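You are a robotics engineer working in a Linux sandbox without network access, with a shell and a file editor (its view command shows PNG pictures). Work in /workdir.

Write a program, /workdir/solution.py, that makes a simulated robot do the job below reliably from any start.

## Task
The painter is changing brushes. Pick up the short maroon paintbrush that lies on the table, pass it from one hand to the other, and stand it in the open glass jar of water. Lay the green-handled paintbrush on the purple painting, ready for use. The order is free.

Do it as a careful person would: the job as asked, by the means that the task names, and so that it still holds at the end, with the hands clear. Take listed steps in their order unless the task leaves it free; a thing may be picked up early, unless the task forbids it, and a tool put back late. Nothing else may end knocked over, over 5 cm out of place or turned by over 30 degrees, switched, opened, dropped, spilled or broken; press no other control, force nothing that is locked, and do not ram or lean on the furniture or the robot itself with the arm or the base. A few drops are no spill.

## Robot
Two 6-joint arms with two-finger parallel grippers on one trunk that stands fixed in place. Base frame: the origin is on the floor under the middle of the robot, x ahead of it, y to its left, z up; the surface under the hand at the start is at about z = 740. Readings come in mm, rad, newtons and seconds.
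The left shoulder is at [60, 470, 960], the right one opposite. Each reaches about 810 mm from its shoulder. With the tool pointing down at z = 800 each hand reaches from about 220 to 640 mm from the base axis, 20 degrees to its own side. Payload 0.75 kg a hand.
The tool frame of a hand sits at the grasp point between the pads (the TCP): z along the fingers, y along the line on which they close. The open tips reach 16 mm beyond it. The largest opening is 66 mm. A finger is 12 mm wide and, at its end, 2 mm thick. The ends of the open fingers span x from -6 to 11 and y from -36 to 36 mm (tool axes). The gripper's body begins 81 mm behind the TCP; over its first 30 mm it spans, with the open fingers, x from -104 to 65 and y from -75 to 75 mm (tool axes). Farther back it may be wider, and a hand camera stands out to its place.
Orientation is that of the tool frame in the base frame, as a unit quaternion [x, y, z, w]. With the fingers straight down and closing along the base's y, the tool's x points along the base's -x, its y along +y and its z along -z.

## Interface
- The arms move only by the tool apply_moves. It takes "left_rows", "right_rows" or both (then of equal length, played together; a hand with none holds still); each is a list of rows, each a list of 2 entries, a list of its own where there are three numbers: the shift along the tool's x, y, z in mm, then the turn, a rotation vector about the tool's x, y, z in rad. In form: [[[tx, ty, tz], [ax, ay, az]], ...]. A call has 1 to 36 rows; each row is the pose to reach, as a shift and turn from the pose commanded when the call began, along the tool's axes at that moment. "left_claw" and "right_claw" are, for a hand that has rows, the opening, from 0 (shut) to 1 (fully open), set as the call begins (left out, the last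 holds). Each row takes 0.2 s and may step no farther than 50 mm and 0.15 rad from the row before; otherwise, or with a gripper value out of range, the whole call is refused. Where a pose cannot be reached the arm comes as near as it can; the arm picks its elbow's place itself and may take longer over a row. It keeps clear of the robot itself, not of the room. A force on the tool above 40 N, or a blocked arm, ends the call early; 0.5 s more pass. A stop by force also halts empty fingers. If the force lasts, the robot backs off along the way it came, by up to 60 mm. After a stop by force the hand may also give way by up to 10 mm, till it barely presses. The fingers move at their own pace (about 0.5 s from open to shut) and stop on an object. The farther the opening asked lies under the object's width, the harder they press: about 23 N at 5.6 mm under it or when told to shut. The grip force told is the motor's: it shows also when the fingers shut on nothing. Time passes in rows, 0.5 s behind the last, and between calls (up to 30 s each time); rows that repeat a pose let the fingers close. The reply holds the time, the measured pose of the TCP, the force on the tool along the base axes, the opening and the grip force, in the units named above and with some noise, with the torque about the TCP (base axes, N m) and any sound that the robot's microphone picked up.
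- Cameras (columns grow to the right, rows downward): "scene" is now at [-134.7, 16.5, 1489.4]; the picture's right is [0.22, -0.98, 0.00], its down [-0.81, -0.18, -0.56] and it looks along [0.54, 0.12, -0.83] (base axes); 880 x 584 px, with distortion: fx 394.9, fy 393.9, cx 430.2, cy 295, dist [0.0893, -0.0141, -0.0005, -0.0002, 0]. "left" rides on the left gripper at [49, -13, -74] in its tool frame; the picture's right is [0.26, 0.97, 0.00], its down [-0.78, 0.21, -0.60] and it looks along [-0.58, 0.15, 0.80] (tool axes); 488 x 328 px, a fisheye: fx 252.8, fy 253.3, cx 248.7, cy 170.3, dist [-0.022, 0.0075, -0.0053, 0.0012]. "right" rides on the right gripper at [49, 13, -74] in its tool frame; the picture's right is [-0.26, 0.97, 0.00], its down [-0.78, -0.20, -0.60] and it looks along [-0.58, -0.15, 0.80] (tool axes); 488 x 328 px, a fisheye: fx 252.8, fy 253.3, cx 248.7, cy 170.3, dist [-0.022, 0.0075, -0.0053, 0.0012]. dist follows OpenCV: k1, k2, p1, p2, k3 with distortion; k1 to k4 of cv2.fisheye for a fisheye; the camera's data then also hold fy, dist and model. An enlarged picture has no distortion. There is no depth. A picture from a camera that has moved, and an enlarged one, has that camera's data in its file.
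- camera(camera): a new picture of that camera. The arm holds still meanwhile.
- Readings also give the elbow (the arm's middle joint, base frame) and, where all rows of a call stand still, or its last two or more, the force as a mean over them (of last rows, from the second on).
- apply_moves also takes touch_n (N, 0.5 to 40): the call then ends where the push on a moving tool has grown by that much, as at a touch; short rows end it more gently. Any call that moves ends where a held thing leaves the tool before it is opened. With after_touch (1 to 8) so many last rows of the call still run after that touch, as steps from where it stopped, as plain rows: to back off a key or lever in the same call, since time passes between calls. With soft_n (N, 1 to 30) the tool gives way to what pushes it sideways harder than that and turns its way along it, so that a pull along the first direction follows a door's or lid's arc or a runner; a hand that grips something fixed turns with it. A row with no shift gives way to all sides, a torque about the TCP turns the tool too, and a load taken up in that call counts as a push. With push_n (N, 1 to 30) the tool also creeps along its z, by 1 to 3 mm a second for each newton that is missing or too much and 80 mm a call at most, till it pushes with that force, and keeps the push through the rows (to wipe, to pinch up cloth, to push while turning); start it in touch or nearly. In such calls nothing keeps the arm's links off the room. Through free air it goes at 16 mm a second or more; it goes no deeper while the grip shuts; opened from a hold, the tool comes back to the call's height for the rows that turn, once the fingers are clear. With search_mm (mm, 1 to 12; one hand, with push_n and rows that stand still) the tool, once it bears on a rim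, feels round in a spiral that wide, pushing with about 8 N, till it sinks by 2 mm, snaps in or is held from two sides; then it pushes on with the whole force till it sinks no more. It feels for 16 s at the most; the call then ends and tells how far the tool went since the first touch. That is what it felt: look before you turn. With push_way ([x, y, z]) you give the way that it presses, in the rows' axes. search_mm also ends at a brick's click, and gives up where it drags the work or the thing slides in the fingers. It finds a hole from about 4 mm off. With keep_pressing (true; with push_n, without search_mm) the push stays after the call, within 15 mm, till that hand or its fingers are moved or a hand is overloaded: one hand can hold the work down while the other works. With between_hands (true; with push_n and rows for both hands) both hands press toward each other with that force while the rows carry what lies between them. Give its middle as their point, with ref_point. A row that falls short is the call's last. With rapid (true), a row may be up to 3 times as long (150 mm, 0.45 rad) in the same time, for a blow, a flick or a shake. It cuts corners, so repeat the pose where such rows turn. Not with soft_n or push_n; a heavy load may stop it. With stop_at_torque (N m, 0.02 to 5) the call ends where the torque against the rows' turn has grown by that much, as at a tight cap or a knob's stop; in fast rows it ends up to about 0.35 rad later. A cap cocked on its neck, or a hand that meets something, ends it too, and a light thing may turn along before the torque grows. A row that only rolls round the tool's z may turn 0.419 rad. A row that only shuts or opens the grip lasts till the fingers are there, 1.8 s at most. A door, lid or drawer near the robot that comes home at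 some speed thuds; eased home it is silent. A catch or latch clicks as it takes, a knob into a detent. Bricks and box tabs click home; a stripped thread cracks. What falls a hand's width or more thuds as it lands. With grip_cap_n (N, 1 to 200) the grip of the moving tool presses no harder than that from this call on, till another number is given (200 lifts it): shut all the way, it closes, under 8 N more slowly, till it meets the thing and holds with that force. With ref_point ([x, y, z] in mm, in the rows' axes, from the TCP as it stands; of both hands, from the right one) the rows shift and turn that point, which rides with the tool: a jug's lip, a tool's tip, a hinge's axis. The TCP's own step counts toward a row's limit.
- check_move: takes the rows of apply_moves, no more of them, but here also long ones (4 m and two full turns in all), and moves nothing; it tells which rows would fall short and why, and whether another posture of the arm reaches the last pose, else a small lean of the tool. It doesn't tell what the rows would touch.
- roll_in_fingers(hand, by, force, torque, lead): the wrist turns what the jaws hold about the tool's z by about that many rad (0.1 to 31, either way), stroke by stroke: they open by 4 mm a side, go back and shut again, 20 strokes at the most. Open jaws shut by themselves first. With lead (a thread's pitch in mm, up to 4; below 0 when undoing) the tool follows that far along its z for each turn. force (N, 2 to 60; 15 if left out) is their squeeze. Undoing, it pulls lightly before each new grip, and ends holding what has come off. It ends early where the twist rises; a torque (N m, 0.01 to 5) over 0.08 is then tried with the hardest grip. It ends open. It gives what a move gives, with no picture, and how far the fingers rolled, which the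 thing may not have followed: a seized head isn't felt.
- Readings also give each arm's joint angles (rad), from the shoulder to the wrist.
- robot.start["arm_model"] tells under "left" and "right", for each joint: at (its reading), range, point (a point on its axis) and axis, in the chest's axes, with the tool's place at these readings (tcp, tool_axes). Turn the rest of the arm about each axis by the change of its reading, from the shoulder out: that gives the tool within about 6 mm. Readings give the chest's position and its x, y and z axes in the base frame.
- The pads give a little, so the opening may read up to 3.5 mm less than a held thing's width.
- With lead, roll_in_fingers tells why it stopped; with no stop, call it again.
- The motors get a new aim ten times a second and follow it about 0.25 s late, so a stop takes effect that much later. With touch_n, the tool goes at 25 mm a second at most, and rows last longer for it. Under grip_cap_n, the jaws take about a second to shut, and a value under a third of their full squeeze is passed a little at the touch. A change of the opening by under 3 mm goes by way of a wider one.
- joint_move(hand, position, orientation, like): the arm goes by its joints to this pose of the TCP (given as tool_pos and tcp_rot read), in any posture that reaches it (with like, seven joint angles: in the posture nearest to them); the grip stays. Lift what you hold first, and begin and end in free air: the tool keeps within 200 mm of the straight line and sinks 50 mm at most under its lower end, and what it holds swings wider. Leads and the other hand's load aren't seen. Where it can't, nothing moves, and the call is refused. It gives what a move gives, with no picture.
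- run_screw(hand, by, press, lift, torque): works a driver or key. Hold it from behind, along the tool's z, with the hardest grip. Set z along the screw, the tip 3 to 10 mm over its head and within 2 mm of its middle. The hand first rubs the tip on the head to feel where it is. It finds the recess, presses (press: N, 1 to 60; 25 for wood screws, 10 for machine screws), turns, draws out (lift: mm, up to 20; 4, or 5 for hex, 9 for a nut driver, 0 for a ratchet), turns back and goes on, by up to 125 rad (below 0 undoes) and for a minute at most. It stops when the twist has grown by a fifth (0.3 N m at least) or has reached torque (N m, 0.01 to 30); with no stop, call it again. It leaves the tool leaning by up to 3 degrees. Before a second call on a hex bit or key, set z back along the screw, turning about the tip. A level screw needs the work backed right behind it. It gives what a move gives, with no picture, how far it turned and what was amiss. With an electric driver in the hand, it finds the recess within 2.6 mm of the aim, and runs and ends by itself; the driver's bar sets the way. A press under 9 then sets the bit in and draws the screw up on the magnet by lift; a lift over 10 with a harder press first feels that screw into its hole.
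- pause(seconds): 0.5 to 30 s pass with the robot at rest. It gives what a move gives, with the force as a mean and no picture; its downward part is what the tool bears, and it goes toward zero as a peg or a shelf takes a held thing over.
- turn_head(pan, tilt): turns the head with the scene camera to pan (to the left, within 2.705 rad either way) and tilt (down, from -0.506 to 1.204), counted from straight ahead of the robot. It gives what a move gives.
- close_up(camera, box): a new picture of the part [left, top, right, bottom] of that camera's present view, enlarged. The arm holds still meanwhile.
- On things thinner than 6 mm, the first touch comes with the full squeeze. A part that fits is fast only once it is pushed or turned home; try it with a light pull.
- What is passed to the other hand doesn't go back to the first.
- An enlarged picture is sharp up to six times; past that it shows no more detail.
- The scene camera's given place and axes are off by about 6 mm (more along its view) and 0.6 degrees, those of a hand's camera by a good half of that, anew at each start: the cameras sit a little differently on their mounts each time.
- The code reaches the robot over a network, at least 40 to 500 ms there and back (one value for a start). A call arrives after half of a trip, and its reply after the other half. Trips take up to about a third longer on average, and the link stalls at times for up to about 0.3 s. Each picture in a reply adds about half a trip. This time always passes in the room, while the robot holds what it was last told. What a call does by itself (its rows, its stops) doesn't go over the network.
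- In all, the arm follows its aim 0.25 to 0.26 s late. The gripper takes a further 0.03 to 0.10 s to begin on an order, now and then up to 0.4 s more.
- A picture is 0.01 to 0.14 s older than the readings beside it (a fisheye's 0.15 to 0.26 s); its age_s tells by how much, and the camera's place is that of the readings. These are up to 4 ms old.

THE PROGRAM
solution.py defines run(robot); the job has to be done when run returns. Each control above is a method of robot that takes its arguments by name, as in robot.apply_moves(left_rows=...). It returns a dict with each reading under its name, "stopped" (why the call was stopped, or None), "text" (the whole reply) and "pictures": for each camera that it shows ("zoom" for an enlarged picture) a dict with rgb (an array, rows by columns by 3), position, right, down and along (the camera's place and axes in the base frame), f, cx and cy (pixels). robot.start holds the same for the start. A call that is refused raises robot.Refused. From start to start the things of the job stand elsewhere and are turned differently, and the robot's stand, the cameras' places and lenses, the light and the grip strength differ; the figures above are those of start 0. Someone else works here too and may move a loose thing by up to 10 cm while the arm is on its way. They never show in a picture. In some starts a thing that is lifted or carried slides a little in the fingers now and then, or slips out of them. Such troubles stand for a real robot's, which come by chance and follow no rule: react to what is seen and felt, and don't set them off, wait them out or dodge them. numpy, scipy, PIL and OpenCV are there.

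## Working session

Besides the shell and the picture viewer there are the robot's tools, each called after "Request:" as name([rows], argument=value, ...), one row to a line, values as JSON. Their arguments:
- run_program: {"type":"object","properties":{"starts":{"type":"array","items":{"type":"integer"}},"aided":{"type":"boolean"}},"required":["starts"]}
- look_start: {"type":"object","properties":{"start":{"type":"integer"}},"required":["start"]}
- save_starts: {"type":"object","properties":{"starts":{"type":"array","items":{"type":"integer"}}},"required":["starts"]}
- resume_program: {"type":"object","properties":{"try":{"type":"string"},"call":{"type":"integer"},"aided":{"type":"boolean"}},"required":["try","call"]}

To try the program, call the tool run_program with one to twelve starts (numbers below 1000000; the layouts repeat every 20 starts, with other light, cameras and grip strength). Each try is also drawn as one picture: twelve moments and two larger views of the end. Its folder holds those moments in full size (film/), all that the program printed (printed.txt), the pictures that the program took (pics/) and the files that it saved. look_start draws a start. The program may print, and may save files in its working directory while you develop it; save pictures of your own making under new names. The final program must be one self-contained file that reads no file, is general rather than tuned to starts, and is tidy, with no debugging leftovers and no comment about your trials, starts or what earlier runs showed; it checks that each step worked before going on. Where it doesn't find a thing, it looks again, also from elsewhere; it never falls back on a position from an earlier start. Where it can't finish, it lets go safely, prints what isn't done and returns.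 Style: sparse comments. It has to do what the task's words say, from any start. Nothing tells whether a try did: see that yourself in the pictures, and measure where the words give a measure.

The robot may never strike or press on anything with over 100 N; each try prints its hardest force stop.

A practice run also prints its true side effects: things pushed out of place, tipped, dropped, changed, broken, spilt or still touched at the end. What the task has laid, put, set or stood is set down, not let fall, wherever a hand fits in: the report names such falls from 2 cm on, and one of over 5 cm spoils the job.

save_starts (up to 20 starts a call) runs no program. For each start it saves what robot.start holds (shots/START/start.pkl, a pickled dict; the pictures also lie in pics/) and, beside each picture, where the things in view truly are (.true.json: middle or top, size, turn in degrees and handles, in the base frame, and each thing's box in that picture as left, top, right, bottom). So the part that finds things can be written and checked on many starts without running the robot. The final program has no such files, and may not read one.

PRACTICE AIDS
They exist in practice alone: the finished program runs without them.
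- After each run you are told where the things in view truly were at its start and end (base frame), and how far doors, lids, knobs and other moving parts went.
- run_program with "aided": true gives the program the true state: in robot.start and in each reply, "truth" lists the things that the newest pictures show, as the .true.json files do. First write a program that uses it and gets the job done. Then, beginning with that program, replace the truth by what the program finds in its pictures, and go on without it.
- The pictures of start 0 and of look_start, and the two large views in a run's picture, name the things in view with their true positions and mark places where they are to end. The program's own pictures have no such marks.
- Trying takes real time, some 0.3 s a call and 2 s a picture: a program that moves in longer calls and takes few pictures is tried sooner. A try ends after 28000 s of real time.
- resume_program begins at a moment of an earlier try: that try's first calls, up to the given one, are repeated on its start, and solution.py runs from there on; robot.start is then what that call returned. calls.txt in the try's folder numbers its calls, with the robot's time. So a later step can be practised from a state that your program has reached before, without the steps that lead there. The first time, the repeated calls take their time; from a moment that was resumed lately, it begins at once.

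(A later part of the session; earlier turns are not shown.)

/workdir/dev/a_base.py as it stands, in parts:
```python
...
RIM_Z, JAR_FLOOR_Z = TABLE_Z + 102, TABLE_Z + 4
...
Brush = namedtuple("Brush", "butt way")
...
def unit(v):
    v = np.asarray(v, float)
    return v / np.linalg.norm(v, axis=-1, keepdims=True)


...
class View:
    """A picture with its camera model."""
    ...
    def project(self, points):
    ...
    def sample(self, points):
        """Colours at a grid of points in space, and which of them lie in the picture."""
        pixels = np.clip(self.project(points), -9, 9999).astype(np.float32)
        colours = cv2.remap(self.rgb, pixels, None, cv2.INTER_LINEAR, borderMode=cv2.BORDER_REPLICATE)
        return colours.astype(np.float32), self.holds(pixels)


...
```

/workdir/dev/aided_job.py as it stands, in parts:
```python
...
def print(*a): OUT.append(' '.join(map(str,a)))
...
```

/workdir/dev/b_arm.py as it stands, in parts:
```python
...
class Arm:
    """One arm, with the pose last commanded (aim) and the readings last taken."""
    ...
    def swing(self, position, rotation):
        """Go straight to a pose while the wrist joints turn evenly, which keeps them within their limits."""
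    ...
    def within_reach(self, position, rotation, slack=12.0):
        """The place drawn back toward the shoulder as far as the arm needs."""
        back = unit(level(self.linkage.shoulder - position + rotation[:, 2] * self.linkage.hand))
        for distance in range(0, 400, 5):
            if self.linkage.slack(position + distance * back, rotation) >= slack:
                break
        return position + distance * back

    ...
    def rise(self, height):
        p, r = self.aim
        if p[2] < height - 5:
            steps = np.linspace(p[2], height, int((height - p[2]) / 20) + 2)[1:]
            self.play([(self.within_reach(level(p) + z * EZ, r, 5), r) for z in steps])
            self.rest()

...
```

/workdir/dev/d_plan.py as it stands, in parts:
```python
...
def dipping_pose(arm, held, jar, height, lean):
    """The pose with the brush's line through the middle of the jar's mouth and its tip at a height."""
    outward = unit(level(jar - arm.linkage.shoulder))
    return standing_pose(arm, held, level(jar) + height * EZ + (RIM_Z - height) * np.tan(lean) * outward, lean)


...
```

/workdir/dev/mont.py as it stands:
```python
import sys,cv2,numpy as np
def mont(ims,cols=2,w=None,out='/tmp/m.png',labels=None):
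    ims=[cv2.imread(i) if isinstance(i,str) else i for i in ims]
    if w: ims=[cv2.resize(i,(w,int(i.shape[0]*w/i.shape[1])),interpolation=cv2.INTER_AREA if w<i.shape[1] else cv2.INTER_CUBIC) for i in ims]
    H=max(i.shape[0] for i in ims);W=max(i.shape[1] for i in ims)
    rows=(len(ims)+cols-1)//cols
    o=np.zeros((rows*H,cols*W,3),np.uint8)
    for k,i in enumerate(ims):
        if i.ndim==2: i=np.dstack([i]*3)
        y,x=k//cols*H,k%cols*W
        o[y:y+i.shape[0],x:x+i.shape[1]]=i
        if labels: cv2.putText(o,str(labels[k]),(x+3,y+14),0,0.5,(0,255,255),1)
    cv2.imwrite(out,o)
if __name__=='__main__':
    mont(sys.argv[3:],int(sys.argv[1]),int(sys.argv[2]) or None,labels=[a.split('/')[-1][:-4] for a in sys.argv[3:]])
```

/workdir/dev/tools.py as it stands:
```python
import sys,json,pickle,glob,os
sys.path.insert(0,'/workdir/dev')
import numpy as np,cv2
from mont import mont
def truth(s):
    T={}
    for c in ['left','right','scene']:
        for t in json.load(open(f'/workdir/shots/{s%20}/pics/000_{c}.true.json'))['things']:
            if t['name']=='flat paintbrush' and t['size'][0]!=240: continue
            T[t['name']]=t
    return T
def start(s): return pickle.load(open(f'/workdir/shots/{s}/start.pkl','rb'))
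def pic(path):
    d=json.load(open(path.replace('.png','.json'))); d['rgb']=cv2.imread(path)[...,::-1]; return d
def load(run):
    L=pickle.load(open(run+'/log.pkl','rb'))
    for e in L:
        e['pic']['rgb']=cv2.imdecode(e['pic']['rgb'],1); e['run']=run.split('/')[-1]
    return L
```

```bash
cd /workdir; cat runs/007_start38/out.txt | head -19; echo; tail -5 runs/007_start29/out.txt; tail -8 runs/007_start29/calls.txt; grep -h -E "MOVED|TEXT" runs/007*/out.txt; grep -E "^(offered|over)" runs/007*/out.txt | cut -c15-
```

```text
grasp maroon brush 0.23 [ 557. -237.  756.] [ 0.  0. -1.]
touch True [-2.3  0.3  1.1] [-14.4  -6.    9. ]
narrow [-1.8 -1.2  0.9] [-1.8 -0.5 11.7]
closed: w 7.6 true-est [ 2.  2. -1.] yaw -20.0 est -21 tilt 1 z [738.0, 751.0] estel -0 lag [-2. -2. -2.] q [0.  1.1 0.8] F [-2.7 -0.9  9. ]
lifted: w 7.6 true-est [ 3.  2. -1.] yaw -20.0 est -21 tilt 2 z [755.0, 767.0] estel -2 lag [-10.  -5. -30.] q [0.  1.2 0.8] F [ 0.5 -0.1 -8.3]
handover [478.  52. 898.] [ 0.18  0.68 -0.71] [ 0.23 -0.73 -0.65]
swung: w 7.8 true-est [ 1.  5. -1.] yaw -15.0 est -15 tilt 52 z [961.0, 978.0] estel -0 lag [  1.  -2. -12.] q [0.5 0.9 0.9] F [-1.4 -1.4  1.9]
offered: w 7.6 true-est [ 2.  2. -2.] yaw -15.0 est -15 tilt 52 z [873.0, 891.0] estel -0 lag [-0. -1. -6.] q [0.6 0.7 0.7] F [3.3 2.4 4.3]
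both: w 7.6 true-est [ 0.  1. -7.] yaw -12.0 est -15 tilt 52 z [868.0, 886.0] estel -0 lag [-0. -1. -6.] q [0.6 0.7 0.7] F [3.3 2.4 4.3]
taken: w 3.2 true-est [-2. -5.  1.] yaw -15.0 est -15 tilt 53 z [873.0, 889.0] estel -1 lag [-2.  2. -7.] q [-1.4  0.4 -2.5] F [-1.9  3.1  3.1]
lean 0.0
over: w 3.2 true-est [-9.  2. -7.] yaw 130.0 est 149 tilt 91 z [824.0, 1024.0] estel -89 lag [ -2.   3. -81.] q [-0.   0.3  0. ] F [-14.7  18.2   0.3]
dip: w 3.2 true-est [0. 1. 0.] yaw 123.0 est 146 tilt 89 z [806.0, 999.0] estel -89 lag [ -4.   1. -80.] q [-0.   0.3  0. ] F [-19.5  22.2  -1.2]
JAR MOVED [ 4. -3.  0.]
dip: w 2.8 true-est [-11.  13.   9.] yaw 124.0 est 149 tilt 89 z [783.0, 946.0] estel -89 lag [ -4.   0. -77.] q [-0.1  0.2  0.1] F [-17.8  17.3   4.4]
dip: w 2.4 true-est [-16.  18.  43.] yaw 126.0 est 164 tilt 88 z [829.0, 867.0] estel -89 lag [ -3.   0. -72.] q [-0.1  0.2  0.1] F [-20.9  21.4   7.8]
False
bottom: w 2.4 true-est [-19.  21.  47.] yaw 126.0 est -56 tilt 87 z [835.0, 866.0] estel -87 lag [  2.  -5. -36.] q [-0.1  0.1  0.1] F [ 13.6 -11.4  12.3]
released: w 66.0 true-est [-10.  74.   0.] yaw 88.0 est -79 tilt 116 z [735.0, 870.0] estel -86 lag [  2.  -4. -37.] q [-0.1  0.1  0.1] F [ 9.9 -7.6 10.7]

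bottom: w 3.2 true-est [-2. -1.  1.] yaw -12.0 est 91 tilt 86 z [743.0, 944.0] estel -90 lag [-1.  0. -3.] q [ 0.  -0.4 -0. ] F [ 1.  -1.7  2.5]
released: w 65.8 true-est [-16.  10.  -1.] yaw -32.0 est 127 tilt 83 z [742.0, 938.0] estel -89 lag [-1.  1. -6.] q [ 0.  -0.4 -0. ] F [ 1.5 -3.5  3.5]
grasp green brush 0.08 [309. 326. 756.] [ 0.  0. -1.]
touch True [-0.2  0.9  0.3] [-3.5  2.4 12.9]
   TEXT apply_moves ['stops so far: 1, the hardest at 40 N', 'stopped in row 1 (left hand): the force on the tool passed its limit at 40 N (the readings are from after the stop); the commanded pose is now the measured one']
128 180.9 s apply_moves
129 182.0 s apply_moves
130 183.0 s apply_moves
131 184.1 s apply_moves
132 185.2 s apply_moves
133 186.2 s apply_moves
134 187.3 s apply_moves
135 188.2 s apply_moves
   TEXT apply_moves ['stops so far: 1, the hardest at 40 N', 'stopped in row 1 (left hand): the force on the tool passed its limit at 40 N (the readings are from after the stop); the commanded pose is now the measured one']
JAR MOVED [ 4. -3.  0.]
   TEXT apply_moves ['heard: thud']
20/out.txt:offered: w 7.8 true-est [ 7. -6.  8.] yaw 12.0 est 15 tilt 69 z [886.0, 901.0] estel -0 lag [-2. -0. -5.] q [1.3 1.  2.6] F [1.3 0.4 3.9]
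20/out.txt:over: w 5.5 true-est [14.  8. 17.] yaw 137.0 est 120 tilt 92 z [902.0, 1102.0] estel -87 lag [  0.  -3. -27.] q [ 0.   0.1 -0. ] F [  8.6 -17.4  -0.2]
23/out.txt:offered: w 8.1 true-est [-17.  13. -18.] yaw 0.0 est 0 tilt 62 z [854.0, 877.0] estel -0 lag [-1. -1. -6.] q [1.5 1.  2.7] F [2.6 1.3 4.2]
23/out.txt:over: w 5.4 true-est [ 9. -5.  7.] yaw 139.0 est 110 tilt 93 z [895.0, 1095.0] estel -87 lag [  2.  -1. -24.] q [ 0.   0.1 -0. ] F [  7.8 -12.7  -1.6]
24/out.txt:offered: w 7.6 true-est [-1.  4. -3.] yaw 1.0 est 0 tilt 67 z [871.0, 892.0] estel -0 lag [-1. -0. -6.] q [-1.3 -1.   2.2] F [1.2 0.4 4.7]
24/out.txt:over: w 5.0 true-est [-0.  1. -2.] yaw 126.0 est 129 tilt 90 z [882.0, 1081.0] estel -87 lag [  2.  -4. -28.] q [-0.   0.2  0. ] F [ 12.6 -15.3  -0.6]
28/out.txt:offered: w 7.8 true-est [-6.  4. -4.] yaw 4.0 est -0 tilt 34 z [875.0, 892.0] estel -0 lag [ 0. -0. -2.] q [ 1.3  1.  -0.5] F [ 2.1 -1.2  5. ]
28/out.txt:over: w 4.8 true-est [ -9. -13.  -5.] yaw 62.0 est 127 tilt 88 z [874.0, 1075.0] estel -87 lag [  1.  -4. -32.] q [-0.   0.2  0. ] F [  9.7 -11.8  -1.6]
29/out.txt:offered: w 7.8 true-est [-2.  1.  1.] yaw 15.0 est 15 tilt 51 z [874.0, 901.0] estel -0 lag [-2.  0. -4.] q [1.1 1.2 2.7] F [3.4 0.6 4.9]
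29/out.txt:over: w 3.2 true-est [-2. -3. -3.] yaw 10.0 est 120 tilt 87 z [883.0, 1084.0] estel -87 lag [  1.  -4. -25.] q [-0.   0.1  0. ] F [  9.8 -13.2  -0.1]
31/out.txt:offered: w 7.6 true-est [ 24. -12.   3.] yaw -23.0 est -15 tilt 79 z [869.0, 898.0] estel -0 lag [-0. -4. -9.] q [ 0.5 -0.8  1.2] F [ -5.  -12.1   7.3]
31/out.txt:over: w 0.0 true-est [-13.   8. -12.] yaw -29.0 est 136 tilt 89 z [888.0, 1089.0] estel -88 lag [  0.   2. -12.] q [-0.   0.3  0. ] F [-13.3  14.6  -2.5]
33/out.txt:offered: w 8.0 true-est [-4.  1.  3.] yaw 3.0 est -0 tilt 81 z [879.0, 896.0] estel -0 lag [ 0. -2. -4.] q [1.7 1.  2.5] F [3.2 1.5 4.6]
33/out.txt:over: w 5.4 true-est [-1. -4. -1.] yaw -79.0 est -68 tilt 89 z [894.0, 1095.0] estel -87 lag [  2.   1. -16.] q [ 0.   0.4 -0. ] F [-8.6 28.5 -3.6]
36/out.txt:offered: w 7.5 true-est [-0. -2. 10.] yaw -17.0 est -15 tilt 71 z [878.0, 905.0] estel -0 lag [-0. -1. -9.] q [-1.2 -0.5  2.6] F [-1.5 -0.7  4.8]
36/out.txt:over: w 5.1 true-est [  1. -14.   8.] yaw -76.0 est 107 tilt 93 z [910.0, 1109.0] estel -89 lag [ -1.   3. -10.] q [-0.   0.2  0. ] F [-6.7 11.5 -0.2]
38/out.txt:offered: w 7.6 true-est [ 2.  2. -2.] yaw -15.0 est -15 tilt 52 z [873.0, 891.0] estel -0 lag [-0. -1. -6.] q [0.6 0.7 0.7] F [3.3 2.4 4.3]
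38/out.txt:over: w 3.2 true-est [-9.  2. -7.] yaw 130.0 est 149 tilt 91 z [824.0, 1024.0] estel -89 lag [ -2.   3. -81.] q [-0.   0.3  0. ] F [-14.7  18.2   0.3]
39/out.txt:offered: w 7.4 true-est [-8.  3. -5.] yaw 2.0 est 0 tilt 83 z [874.0, 891.0] estel -0 lag [-3. -1. -3.] q [1.4 1.3 2.6] F [ 0.3 -0.3  5.8]
39/out.txt:over: w 5.0 true-est [ -5. -11.  -5.] yaw -13.0 est 133 tilt 89 z [875.0, 1075.0] estel -87 lag [  1.  -4. -32.] q [-0.   0.2  0. ] F [ 14.7 -15.6   0.1]
```

```bash
cd /workdir; python3 -c "
import pickle
for n,r in pickle.load(open('runs/002_start0/log.pkl','rb'))[18:21]:
    print(n,r['time'],[l for l in r['text'].split('\n') if not l.startswith(('left_','right_','chest','head','time'))])
"; for s in 23 31; do head -10 runs/007_start$s/out.txt | cut -c1-150; done; grep -h -E "^(closed)" runs/007*/out.txt | cut -c1-72; sed -n 60,78p runs/007_start38/calls.txt | tr '\n' ';'
```

```text
down 17.8 ["right joints allow a turn about the tool's z of: [2.443, -3.665]"]
down 19.3 ["right joints allow a turn about the tool's z of: [2.443, -3.665]"]
down 20.4 ["right joints allow a turn about the tool's z of: [2.443, -3.665]"]
grasp maroon brush 0.1 [ 422. -137.  756.] [ 0.  0. -1.]
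touch True [-1.  -0.9  3.8] [-5.7 -5.3  8.2]
narrow [-0.7 -0.8  3.5] [-1.2 -2.1  7.8]
closed: w 8.1 true-est [ 3.  3. -2.] yaw 152.0 est 148 tilt 6 z [738.0, 751.0] estel 0 lag [-2. -1. -1.] q [0.  0.9 1.3] F [-9.8 -9.9  6.6]
lifted: w 8.1 true-est [ 3.  2. -3.] yaw 152.0 est 148 tilt 3 z [758.0, 772.0] estel 1 lag [ -9.  -7. -25.] q [-0.   1.   1.3] F [-1.  -1.2 -7.7]
handover [540. -11. 893.] [ 0.    0.97 -0.26] [ 0.41 -0.46 -0.79]
swung: w 8.1 true-est [-13.  13. -20.] yaw -1.0 est 0 tilt 62 z [946.0, 969.0] estel -1 lag [  0.  -2. -10.] q [1.4 1.  3. ] F [ 2.3 -1.3  3.4]
offered: w 8.1 true-est [-17.  13. -18.] yaw 0.0 est 0 tilt 62 z [854.0, 877.0] estel -0 lag [-1. -1. -6.] q [1.5 1.  2.7] F [2.6 1.3 4.2]
both: w 8.1 true-est [-18.  11. -24.] yaw 1.0 est 0 tilt 62 z [850.0, 869.0] estel -0 lag [-1. -1. -6.] q [1.5 1.  2.7] F [2.6 1.3 4.2]
taken: w 5.4 true-est [-0.  0. -6.] yaw 3.0 est 0 tilt 65 z [851.0, 866.0] estel -1 lag [-1.  3. -7.] q [0.1 0.4 2.1] F [-4.4  6.5  2.5]
grasp maroon brush 1.66 [ 666. -216.  754.] [ 0.5   0.02 -0.87]
touch True [-2.3  1.3  6.6] [-16.7  -8.5   6.1]
narrow [-3.2  1.   5.4] [-10.1  -4.6   5.7]
closed: w 7.7 true-est [ 3. -4. -6.] yaw -3.0 est 2 tilt 9 z [738.0, 751.0] estel -1 lag [-4. -1. -8.] q [-0.3  0.7  0.6] F [-12.5  -5.8   6.5]
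lifted: w 7.7 true-est [ 3. -3. -6.] yaw -3.0 est 2 tilt 9 z [754.0, 766.0] estel -3 lag [-10.  -4. -37.] q [-0.3  0.8  0.6] F [ 9.6  4.7 -9.2]
handover [412. 112. 890.] [ 0.71  0.71 -0.  ] [ 0.19 -0.87 -0.46]
swung: w 7.6 true-est [ 22. -11.   3.] yaw -22.0 est -15 tilt 79 z [967.0, 998.0] estel -0 lag [  0.  -2. -10.] q [ 0.6 -0.6  1.1] F [ -3.7 -10.6   4.
offered: w 7.6 true-est [ 24. -12.   3.] yaw -23.0 est -15 tilt 79 z [869.0, 898.0] estel -0 lag [-0. -4. -9.] q [ 0.5 -0.8  1.2] F [ -5.  -12.1   7.3
both: w 7.6 true-est [ 23. -12.   3.] yaw -20.0 est -15 tilt 76 z [866.0, 902.0] estel -0 lag [-0. -4. -9.] q [ 0.5 -0.8  1.2] F [ -5.  -12.1   7.3]
taken: w 0.0 true-est [-1. -1.  5.] yaw -21.0 est -15 tilt 77 z [871.0, 901.0] estel -1 lag [-3.  2. -7.] q [-1.9  0.7 -2. ] F [-3.7  3.9  2. ]
closed: w 7.8 true-est [3. 2. 0.] yaw -152.0 est -150 tilt 5 z [737.0, 7
closed: w 12.5 true-est [-2.  1. -2.] yaw 77.0 est 77 tilt 3 z [739.0, 7
closed: w 8.1 true-est [ 3.  3. -2.] yaw 152.0 est 148 tilt 6 z [738.0, 
closed: w 12.3 true-est [-3. -3. -4.] yaw -87.0 est -89 tilt 9 z [739.0,
closed: w 7.6 true-est [ 1. -0. -1.] yaw -36.0 est -39 tilt 6 z [738.0, 
closed: w 12.2 true-est [-0. -1. -2.] yaw -95.0 est -95 tilt 1 z [740.0,
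closed: w 7.8 true-est [ 0.  0. -4.] yaw -76.0 est -77 tilt 10 z [737.0,
closed: w 12.6 true-est [ 1. -1. -2.] yaw -85.0 est -81 tilt 3 z [739.0,
closed: w 7.8 true-est [3. 0. 0.] yaw -165.0 est -162 tilt 8 z [737.0, 7
closed: w 7.7 true-est [ 3. -4. -6.] yaw -3.0 est 2 tilt 9 z [738.0, 751
closed: w 12.1 true-est [ 3. -3. -3.] yaw -94.0 est -94 tilt 5 z [739.0,
closed: w 8.0 true-est [ 1.  1. -1.] yaw -130.0 est -130 tilt 3 z [737.0
closed: w 12.4 true-est [ 1.  0. -3.] yaw 28.0 est 28 tilt 6 z [739.0, 7
closed: w 7.5 true-est [3. 5. 1.] yaw -14.0 est -10 tilt 4 z [737.0, 751
closed: w 12.6 true-est [-3. -1. -4.] yaw -68.0 est -70 tilt 1 z [739.0,
closed: w 7.6 true-est [ 2.  2. -1.] yaw -20.0 est -21 tilt 1 z [738.0, 
closed: w 12.4 true-est [ 1.  0. -0.] yaw -81.0 est -79 tilt 5 z [739.0,
closed: w 7.4 true-est [ 3. -2. -1.] yaw 170.0 est 169 tilt 13 z [739.0,
closed: w 12.2 true-est [-1. -2. -8.] yaw -86.0 est -86 tilt 0 z [740.0,
60 85.5 s pause;61 86.7 s pause;62 87.9 s pause;63 88.1 s camera;64 89.6 s apply_moves;65 90.8 s pause;66 92.0 s pause;67 96.5 s apply_moves;68 97.8 s pause;69 98.7 s joint_move;70 100.6 s apply_moves;71 101.8 s pause;72 103.1 s pause;73 111.2 s apply_moves;74 115.5 s apply_moves;75 116.7 s pause;76 118.0 s apply_moves;77 119.2 s pause;78 121.2 s apply_moves;
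```

```bash
cd /workdir; cat > /tmp/h.py <<'E'
import sys; sys.path.insert(0,'dev')
from tools import *
from a_base import *
ims=[]
for run in sorted(glob.glob('runs/007*'))[:6]:
  for e in load(run):
    if e['tag'] in('look_m','look_g'):
        v=View(e['pic']); p,R,w=e[e['cam']]
        im=cv2.resize(v.rgb[...,::-1],None,fx=2,fy=2,interpolation=cv2.INTER_CUBIC)
        for y in(-1,1):
            for x,yy,c in((6,33,(0,0,255)),(-6,33,(0,255,0)),(6,35,(255,0,0))):
                u=v.project(p+R@[x,y*yy,16]); cv2.circle(im,tuple(np.round(u*2+.5).astype(int)),2,c,-1)
        ims.append(im[140:380,200:800])
mont(ims,3)
E
python3 /tmp/h.py
```

```text
(no output)
```

View /tmp/m.png

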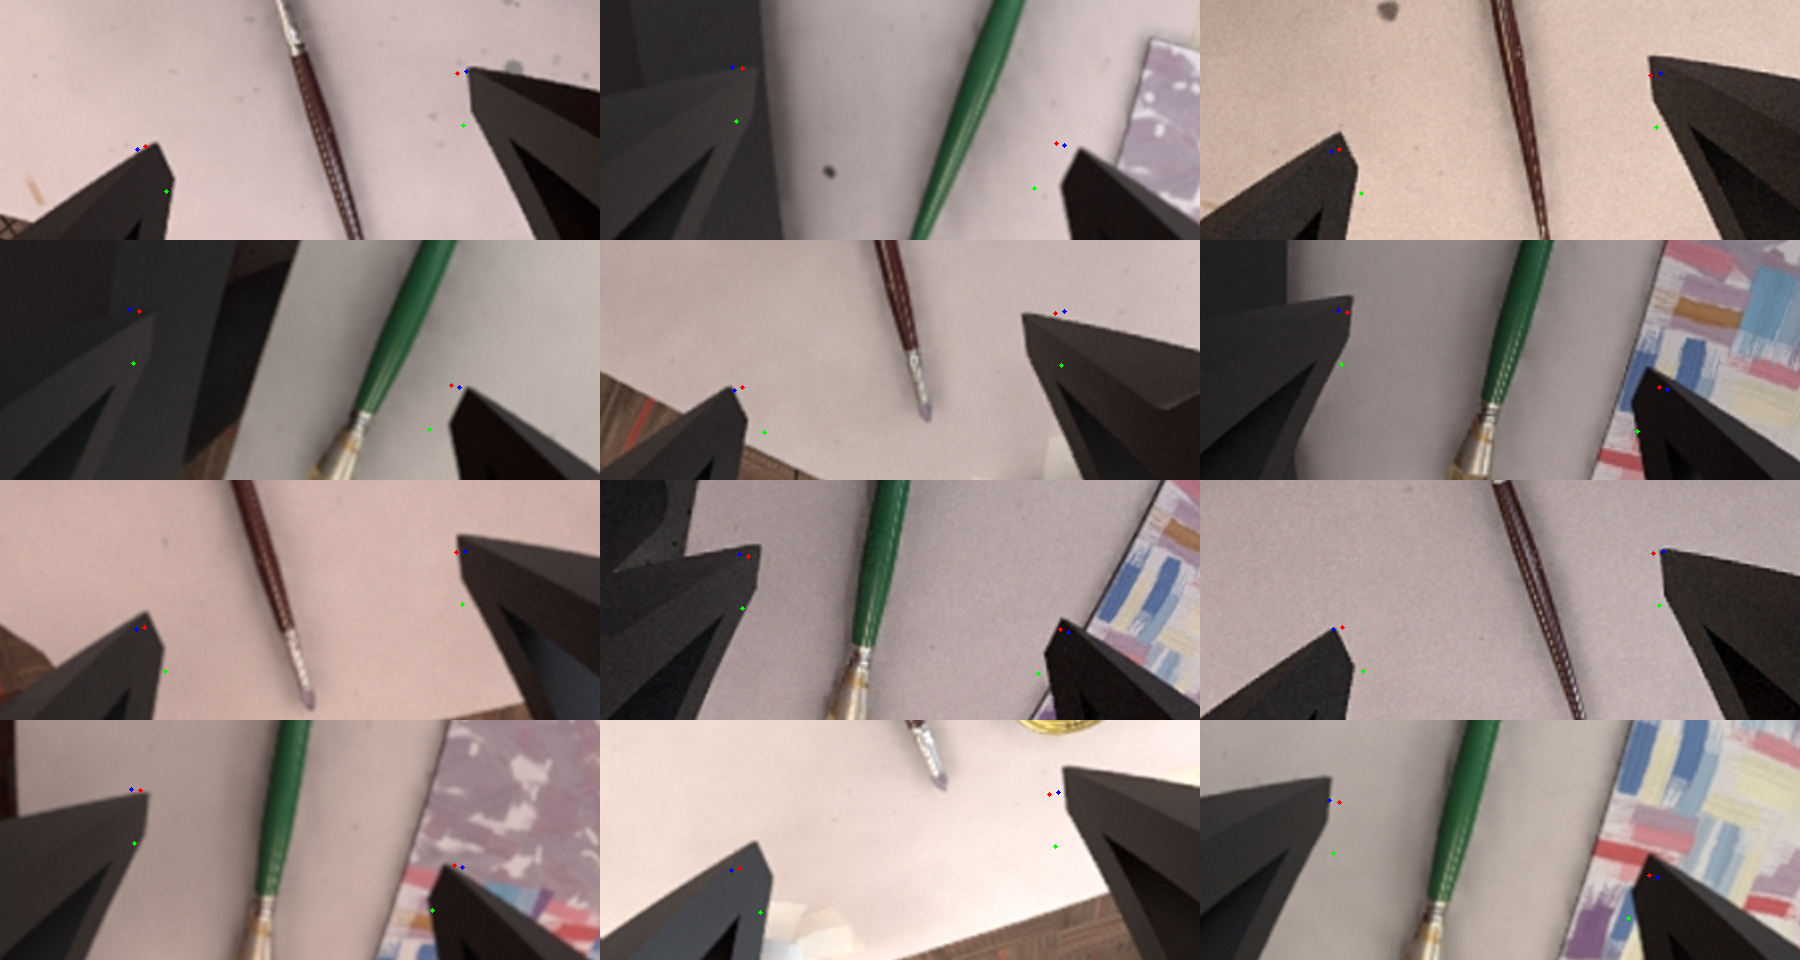

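```bash
cd /workdir; cat > /tmp/h.py <<'E'
import sys; sys.path.insert(0,'dev')
from tools import *
from a_base import *
ims=[]
for run in sorted(glob.glob('runs/007*')):
  L=load(run)
  for tag in ('zoom_m','low_m','take_far','dip_scene','dip_hand'):
        e=[e for e in L if e['tag']==tag][0]
        v=View(e['pic']); b=Brush(*e['guess']); n=unit(np.cross(b.way,b.butt-v.origin))
        ss=np.arange(-40,240,0.75); tt=np.arange(-45,45,0.75)
        im,ok=v.sample(b.butt+ss[None,:,None]*b.way+tt[:,None,None]*n); im[~ok]=0
        ims.append(im.astype(np.uint8)[...,::-1])
mont(ims,5)
E
python3 /tmp/h.py
```

```text
(no output)
```

View /tmp/m.png

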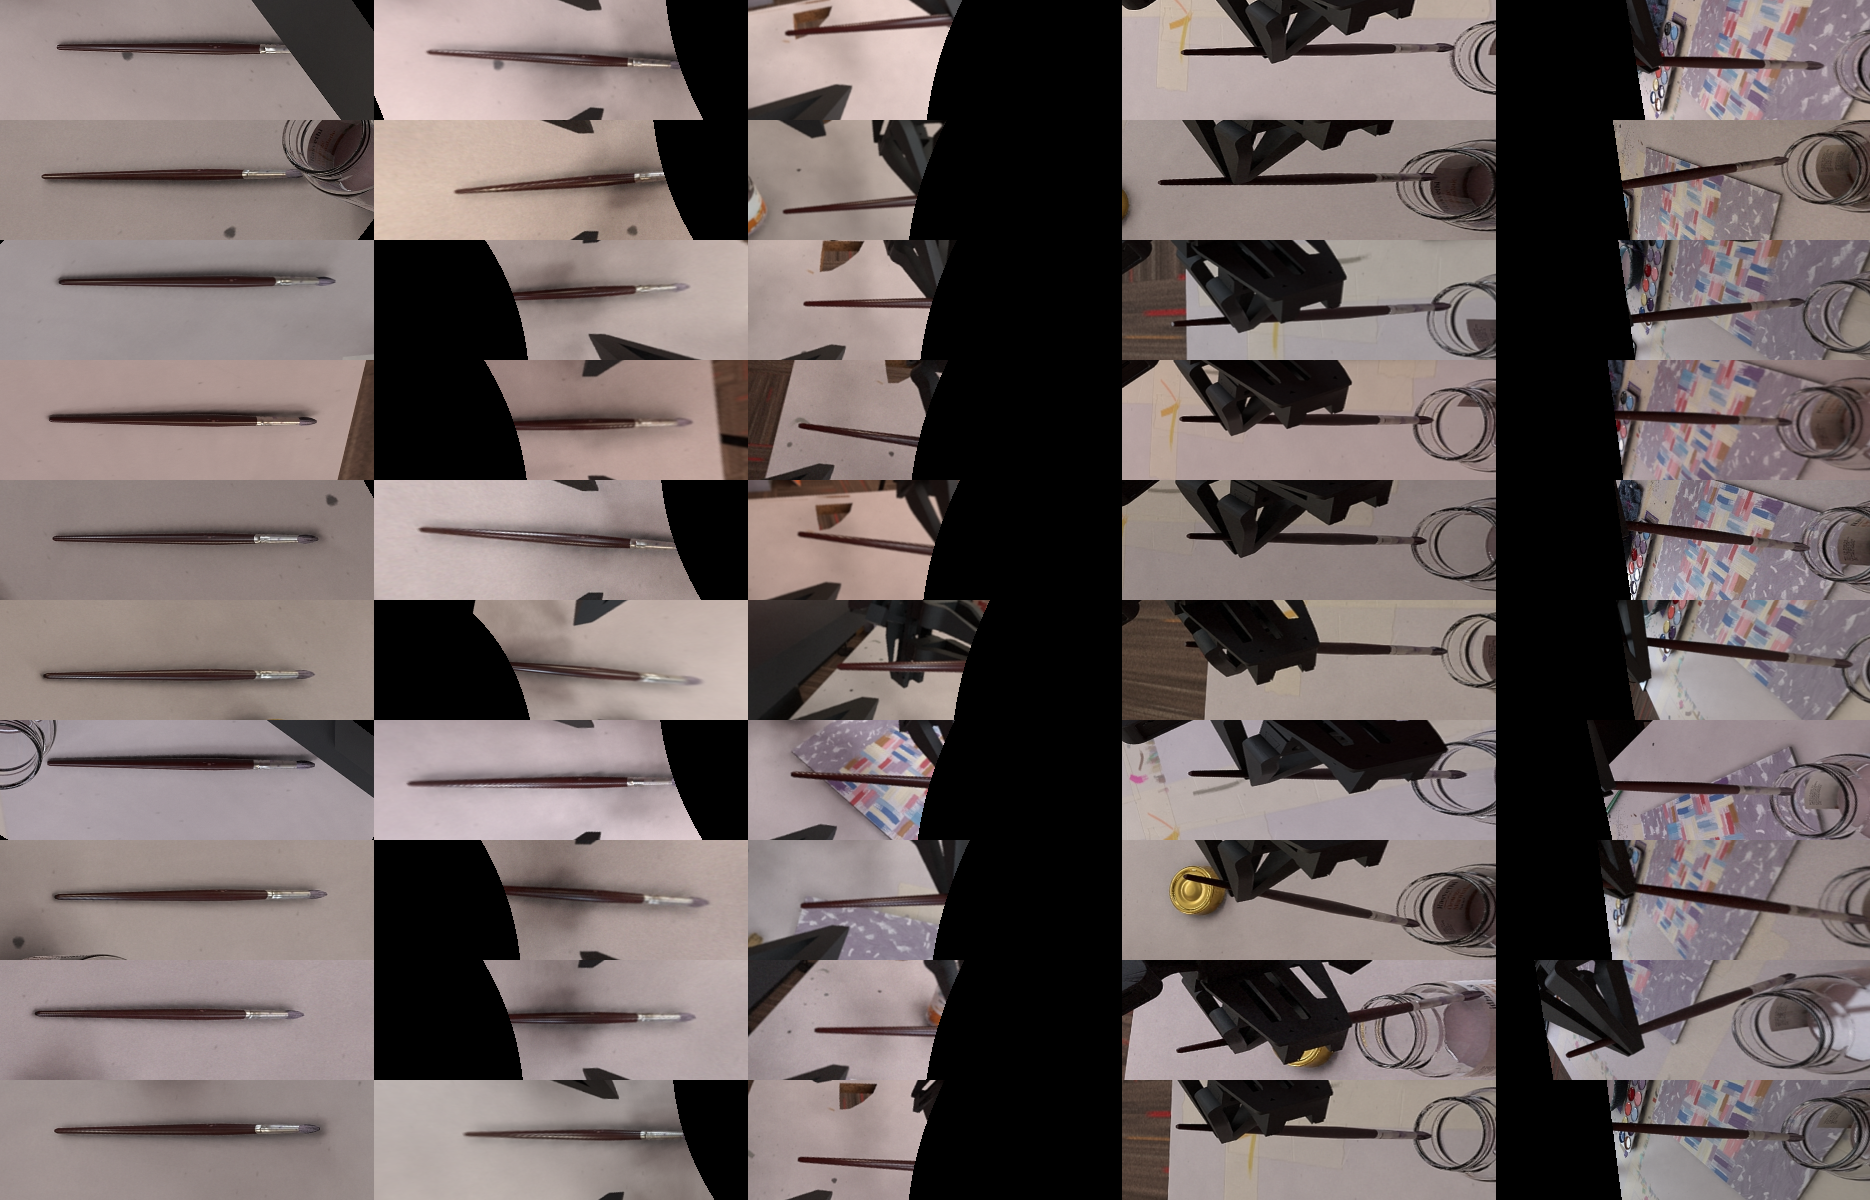

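```bash
cd /workdir; cat dev/a_base.py dev/b_arm.py dev/d_plan.py > solution.py; cat >> solution.py <<'E'
class Tap:
    def __init__(s,r): s.r=r; s.start=r.start; s.Refused=r.Refused
    def __getattr__(s,n):
        def f(**k):
            if n=='apply_moves': print(s.r.check_move(left_rows=k['left_rows'])['text'])
            r=getattr(s.r,n)(**k)
            print(n,r['time'],r['left_tool_pos'],r['left_joint angles'],r['left_force'],[l for l in r['text'].split('\n') if not l.startswith(('left_','right_','chest','head','time','left joints'))])
            return r
        return f
def run(robot):
    L=Arm(Tap(robot),'left'); print(L.position,L.angles)
    L.rise(1060); print('aim',L.aim[0])
    held=Brush(np.array([-41,0,-15.]),np.array([np.cos(.42),0,np.sin(.42)]))
    p,R=dipping_pose(L,held,np.array([512,-107,842.]),RIM_Z+70,0)
    L.swing(L.within_reach(p,R),R); print('aim',L.aim[0])
E
```

```text
(no output)
```

Request:
resume_program(try="007_start38", call=69)

```text
start 38: the program ran to its end; ended at 116 s after 8 calls; force stops 0; side effects: task brush is still touched; picture: runs/008_start38/film.png
truly, at the start (base frame, mm): short maroon paintbrush middle [536.0, -229.0, 744.0], turned -21.0 degrees; brush jar top [512.0, -107.0, 744.0], turned -116.0 degrees; flat paintbrush middle [306.0, 373.0, 747.0], turned -79.0 degrees; painted canvas panel middle [510.0, 230.0, 742.0], turned 180.0 degrees; glass jar middle [512.0, -107.0, 791.0], turned -116.0 degrees; lid middle [700.0, -150.0, 747.0], turned 180.0 degrees; sky blue paint pot middle [540.0, 469.0, 751.0], turned 116.0 degrees; mauve paint pot middle [582.0, 468.0, 751.0], turned 5.0 degrees; black paint pot middle [541.0, 511.0, 751.0], turned 5.0 degrees; pink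 paint pot middle [624.0, 467.0, 751.0], turned -32.0 degrees; grey paint pot middle [583.0, 510.0, 751.0], turned -32.0 degrees; red paint pot middle [625.0, 509.0, 751.0], turned -69.0 degrees; paint palette middle [646.0, 488.0, 748.0], turned 179.0 degrees; ice blue paint pot middle [666.0, 466.0, 751.0], turned 116.0 degrees
truly, at the end (base frame, mm): short maroon paintbrush middle [499.0, -104.0, 927.0], turned 138.0 degrees; brush jar top [513.0, -107.0, 746.0], turned -116.0 degrees; flat paintbrush middle [306.0, 373.0, 747.0], turned -79.0 degrees; painted canvas panel middle [510.0, 230.0, 742.0], turned 180.0 degrees; glass jar middle [517.0, -107.0, 794.0], turned -116.0 degrees; lid middle [700.0, -150.0, 747.0], turned 180.0 degrees; flat paintbrush middle [819.0, -398.0, 864.0], turned -156.0 degrees; round paintbrush middle [825.0, -370.0, 834.0], turned 154.0 degrees; flat paintbrush middle [843.0, -357.0, 832.0], turned 101.0 degrees
[408.3  81.8 882.7] [-0.675  0.387  1.922 -1.415  0.447 -2.515]
left hand would fall short: row 6, 7, 8, 9 (row 6: joint 6 at its end (1 is at the shoulder); short by 17.0 mm and 0.0 rad; another posture of the arm reaches the last pose)
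apply_moves 100.8 [406.3, 82.5, 965.8] [0.675, 0.23, 0.0, 1.819, 0.927, 0.569, 3.067] [-1.8, -1.8, -10.0] ['left hand out of reach, approached as far as the arm can: row 6 (row 6: joint 6 at its end (1 is at the shoulder); short by 17.0 mm and 0.0 rad)']
pause 102.0 [406.6, 82.8, 966.7] [0.674, 0.229, 0.0, 1.817, 0.927, 0.569, 3.067] [1.8, -4.6, -7.0] []
aim [ 408.3   81.8 1060. ]
every row is in reach
apply_moves 110.5 [472.0, -32.3, 954.0] [0.833, 0.567, 0.0, 1.382, 0.602, 0.305, 0.871] [-9.6, 9.6, 2.8] []
every row is in reach
apply_moves 115.0 [507.5, -103.2, 990.9] [0.906, 0.77, 0.0, 1.004, 0.03, 0.225, -0.016] [-17.2, 21.0, -0.6] []
pause 116.2 [507.6, -103.4, 990.7] [0.906, 0.771, 0.0, 1.002, 0.03, 0.225, -0.017] [-14.2, 19.1, -0.7] []
aim [ 510.13650084 -104.62115262 1068.44694665]
```

```bash
cd /workdir; ls; ls dev runs; cat dev/a_base.py
```

```text
dev
pics
runs
shots
solution.py
start0
dev:
a_base.py
aided_job.py
b_arm.py
d_plan.py
mont.py
tools.py

runs:
002_start0
003_start0
004_start1
005_start18
006_start1
007_start20
007_start23
007_start24
007_start28
007_start29
007_start31
007_start33
007_start36
007_start38
007_start39
008_start38
"""Stand the maroon brush in the jar, by way of a hand-over, and lay the green brush on the painting."""
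import itertools
from collections import namedtuple
from contextlib import suppress

import cv2
import numpy as np
from scipy.ndimage import median_filter
from scipy.optimize import least_squares
from scipy.spatial import cKDTree
from scipy.spatial.transform import Rotation

EX, EY, EZ = np.eye(3)
TABLE_Z = 740.0
FINGER_TIP = 16.0
MAX_OPENING = 66.0
TRAVEL_Z = 1010.0
PLATE_X, PLATE_Z = 180.0, 833.0

JAR_RADIUS, RIM_RADIUS = 36.0, 26.3
RIM_Z, JAR_FLOOR_Z = TABLE_Z + 102, TABLE_Z + 4
PAINTING_SIZE = np.array([349.0, 283.0])
PAINTING_Z = TABLE_Z + 4

# Places along a brush count from the butt of its handle.
Kind = namedtuple("Kind", "name length handle thickness belly")
MAROON = Kind("maroon brush", 200.0, 152.0, 9.0, 122.0)
GREEN = Kind("green brush", 240.0, 175.0, 14.0, 135.0)
TAKE_AT, TAKE_SLANT = 45.0, 0.42

Brush = namedtuple("Brush", "butt way")
Painting = namedtuple("Painting", "centre axes")


class Setback(Exception):
    """A step did not work; the message says what was seen or felt."""


def unit(v):
    v = np.asarray(v, float)
    return v / np.linalg.norm(v, axis=-1, keepdims=True)


def turn(axis, angle):
    return Rotation.from_rotvec(np.asarray(axis, float) * angle).as_matrix()


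def turn_vector(matrix):
    return Rotation.from_matrix(matrix).as_rotvec()


def across(v, axis):
    return v - np.multiply.outer(v @ axis, axis)


def level(v):
    return across(np.asarray(v, float), EZ)


def length(v):
    return np.linalg.norm(v, axis=-1)


def frame(x, z):
    z = unit(z)
    x = unit(across(np.asarray(x, float), z))
    return np.column_stack([x, np.cross(z, x), z])


class View:
    """A picture with its camera model."""

    def __init__(self, picture):
        self.rgb = np.ascontiguousarray(picture["rgb"], np.uint8)
        self.size = np.array(self.rgb.shape[1::-1])
        self.origin = np.array(picture["position"], float)
        self.axes = np.array([picture["right"], picture["down"], picture["along"]], float)
        self.focal = np.array([picture["f"], picture.get("fy", picture["f"])], float)
        self.centre = np.array([picture["cx"], picture["cy"]], float)
        self.dist = picture.get("dist")
        self.fisheye = picture.get("model") == "fisheye"

    def project(self, points):
        local = (np.asarray(points, float) - self.origin) @ self.axes.T
        xy = local[..., :2] / np.maximum(local[..., 2:], 1e-3)
        r2 = (xy * xy).sum(-1, keepdims=True)
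        if self.fisheye:
            r = np.sqrt(r2) + 1e-9
            angle = np.arctan(r)
            xy = xy / r * angle * np.polyval([*self.dist[3::-1], 1], angle * angle)
        elif self.dist is not None:
            k1, k2, p1, p2, k3 = self.dist
            r2 = np.minimum(r2, 4)
            tangent = np.array([p2, p1])
            xy = xy * (np.polyval([k3, k2, k1, 1], r2) + 2 * (np.clip(xy, -2, 2) @ tangent)[..., None]) + r2 * tangent
        return xy * self.focal + self.centre

    def holds(self, pixels):
        return ((pixels >= 0) & (pixels <= self.size - 1)).all(-1)

    def sample(self, points):
        """Colours at a grid of points in space, and which of them lie in the picture."""
        pixels = np.clip(self.project(points), -9, 9999).astype(np.float32)
        colours = cv2.remap(self.rgb, pixels, None, cv2.INTER_LINEAR, borderMode=cv2.BORDER_REPLICATE)
        return colours.astype(np.float32), self.holds(pixels)


class Linkage:
    """Closed-form kinematics; angles are waist, shoulder, elbow, forearm roll, wrist and tool roll."""

    JOINTS = [0, 1, 3, 4, 5, 6]

    def __init__(self, model, chest):
        points = np.array(model["point"], float)
        upper, fore = points[3] - points[1], points[5] - points[3]
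        mirror = np.sign(model["axis"][0][2])
        self.signs = np.array([mirror, 1, 1, mirror, 1, mirror])
        self.shoulder = points[1] + np.round(chest)
        self.upper, self.fore, self.hand = length(upper), length(fore), length(model["tcp"] - points[5])
        self.crook = model["at"][3] - np.arccos(unit(upper) @ unit(fore))
        self.low, self.high = np.array(model["range"], float)[self.JOINTS].T

    def from_reading(self, angles):
        return np.array(angles)[self.JOINTS] * self.signs

    def to_reading(self, q):
        return np.insert(q * self.signs, 2, 0.0).tolist()

    def forward(self, q):
        waist = turn(EZ, q[0])
        forearm = waist @ turn(EY, q[1] + q[2])
        rotation = forearm @ turn(EZ, q[3]) @ turn(EY, q[4]) @ turn(EZ, q[5])
        elbow = self.shoulder + self.upper * (waist @ turn(EY, q[1] + self.crook))[:, 2]
        return elbow + self.fore * forearm[:, 2] + self.hand * rotation[:, 2], rotation

    def slack(self, position, rotation):
        """How far the arm is from being fully stretched at this pose."""
        return self.upper + self.fore - length(position - rotation[:, 2] * self.hand - self.shoulder)

    def postures(self, position, rotation, margin=0.06):
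        if self.slack(position, rotation) < 2:
            return []
        wrist = position - rotation[:, 2] * self.hand - self.shoulder
        waist = np.arctan2(wrist[1], wrist[0])
        bend = np.arccos(max((wrist @ wrist - self.upper ** 2 - self.fore ** 2) / (2 * self.upper * self.fore), -1))
        rise = np.arctan2(length(wrist[:2]), wrist[2]) - np.arctan2(self.fore * np.sin(bend),
                                                                  self.upper + self.fore * np.cos(bend))
        m = (turn(EZ, waist) @ turn(EY, rise + bend)).T @ rotation
        rolls = [0.0] if length(m[:2, 2]) < 1e-3 else np.arctan2(m[1, 2], m[0, 2]) + np.array([0, np.pi])
        found = []
        for roll in rolls:
            roll = (roll + np.pi) % (2 * np.pi) - np.pi
            rest = turn(EZ, -roll) @ m
            q = np.array([waist, rise - self.crook, bend + self.crook, roll,
                          np.arctan2(rest[0, 2], rest[2, 2]), np.arctan2(rest[1, 0], rest[1, 1])])
            if (q > self.low + margin).all() and (q < self.high - margin).all():
                found.append(q)
        return sorted(found, key=lambda q: abs(q[3]))

    def route(self, start, end):
        first, last = self.forward(start)[0], self.forward(end)[0]
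        count = int(max(length(last - first) / 35, length((end - start)[3:]) / 0.12)) + 2
        poses = []
        for t in np.arange(1, count) / count:
            q, place = start + (end - start) * t, first + (last - first) * t

            def miss(change):
                return np.r_[self.forward(q + np.pad(change, (0, 3)))[0] - place, 60 * change]

            straightest = min(self.crook + 0.25 - q[2], -1e-3)
            change = least_squares(miss, np.full(3, 0.01), bounds=([-1, -1, straightest], 1), ftol=1e-3).x
            poses.append(self.forward(q + np.pad(change, (0, 3))))
        return poses

    def radial(self, position, pitch, roll=0.0):
        """The tool in the arm's own plane, which lets the wrist pass through straight without spinning."""
        way = position - self.shoulder
        return turn(EZ, np.arctan2(way[1], way[0])) @ turn(EY, np.pi / 2 + pitch) @ turn(EZ, roll)
```

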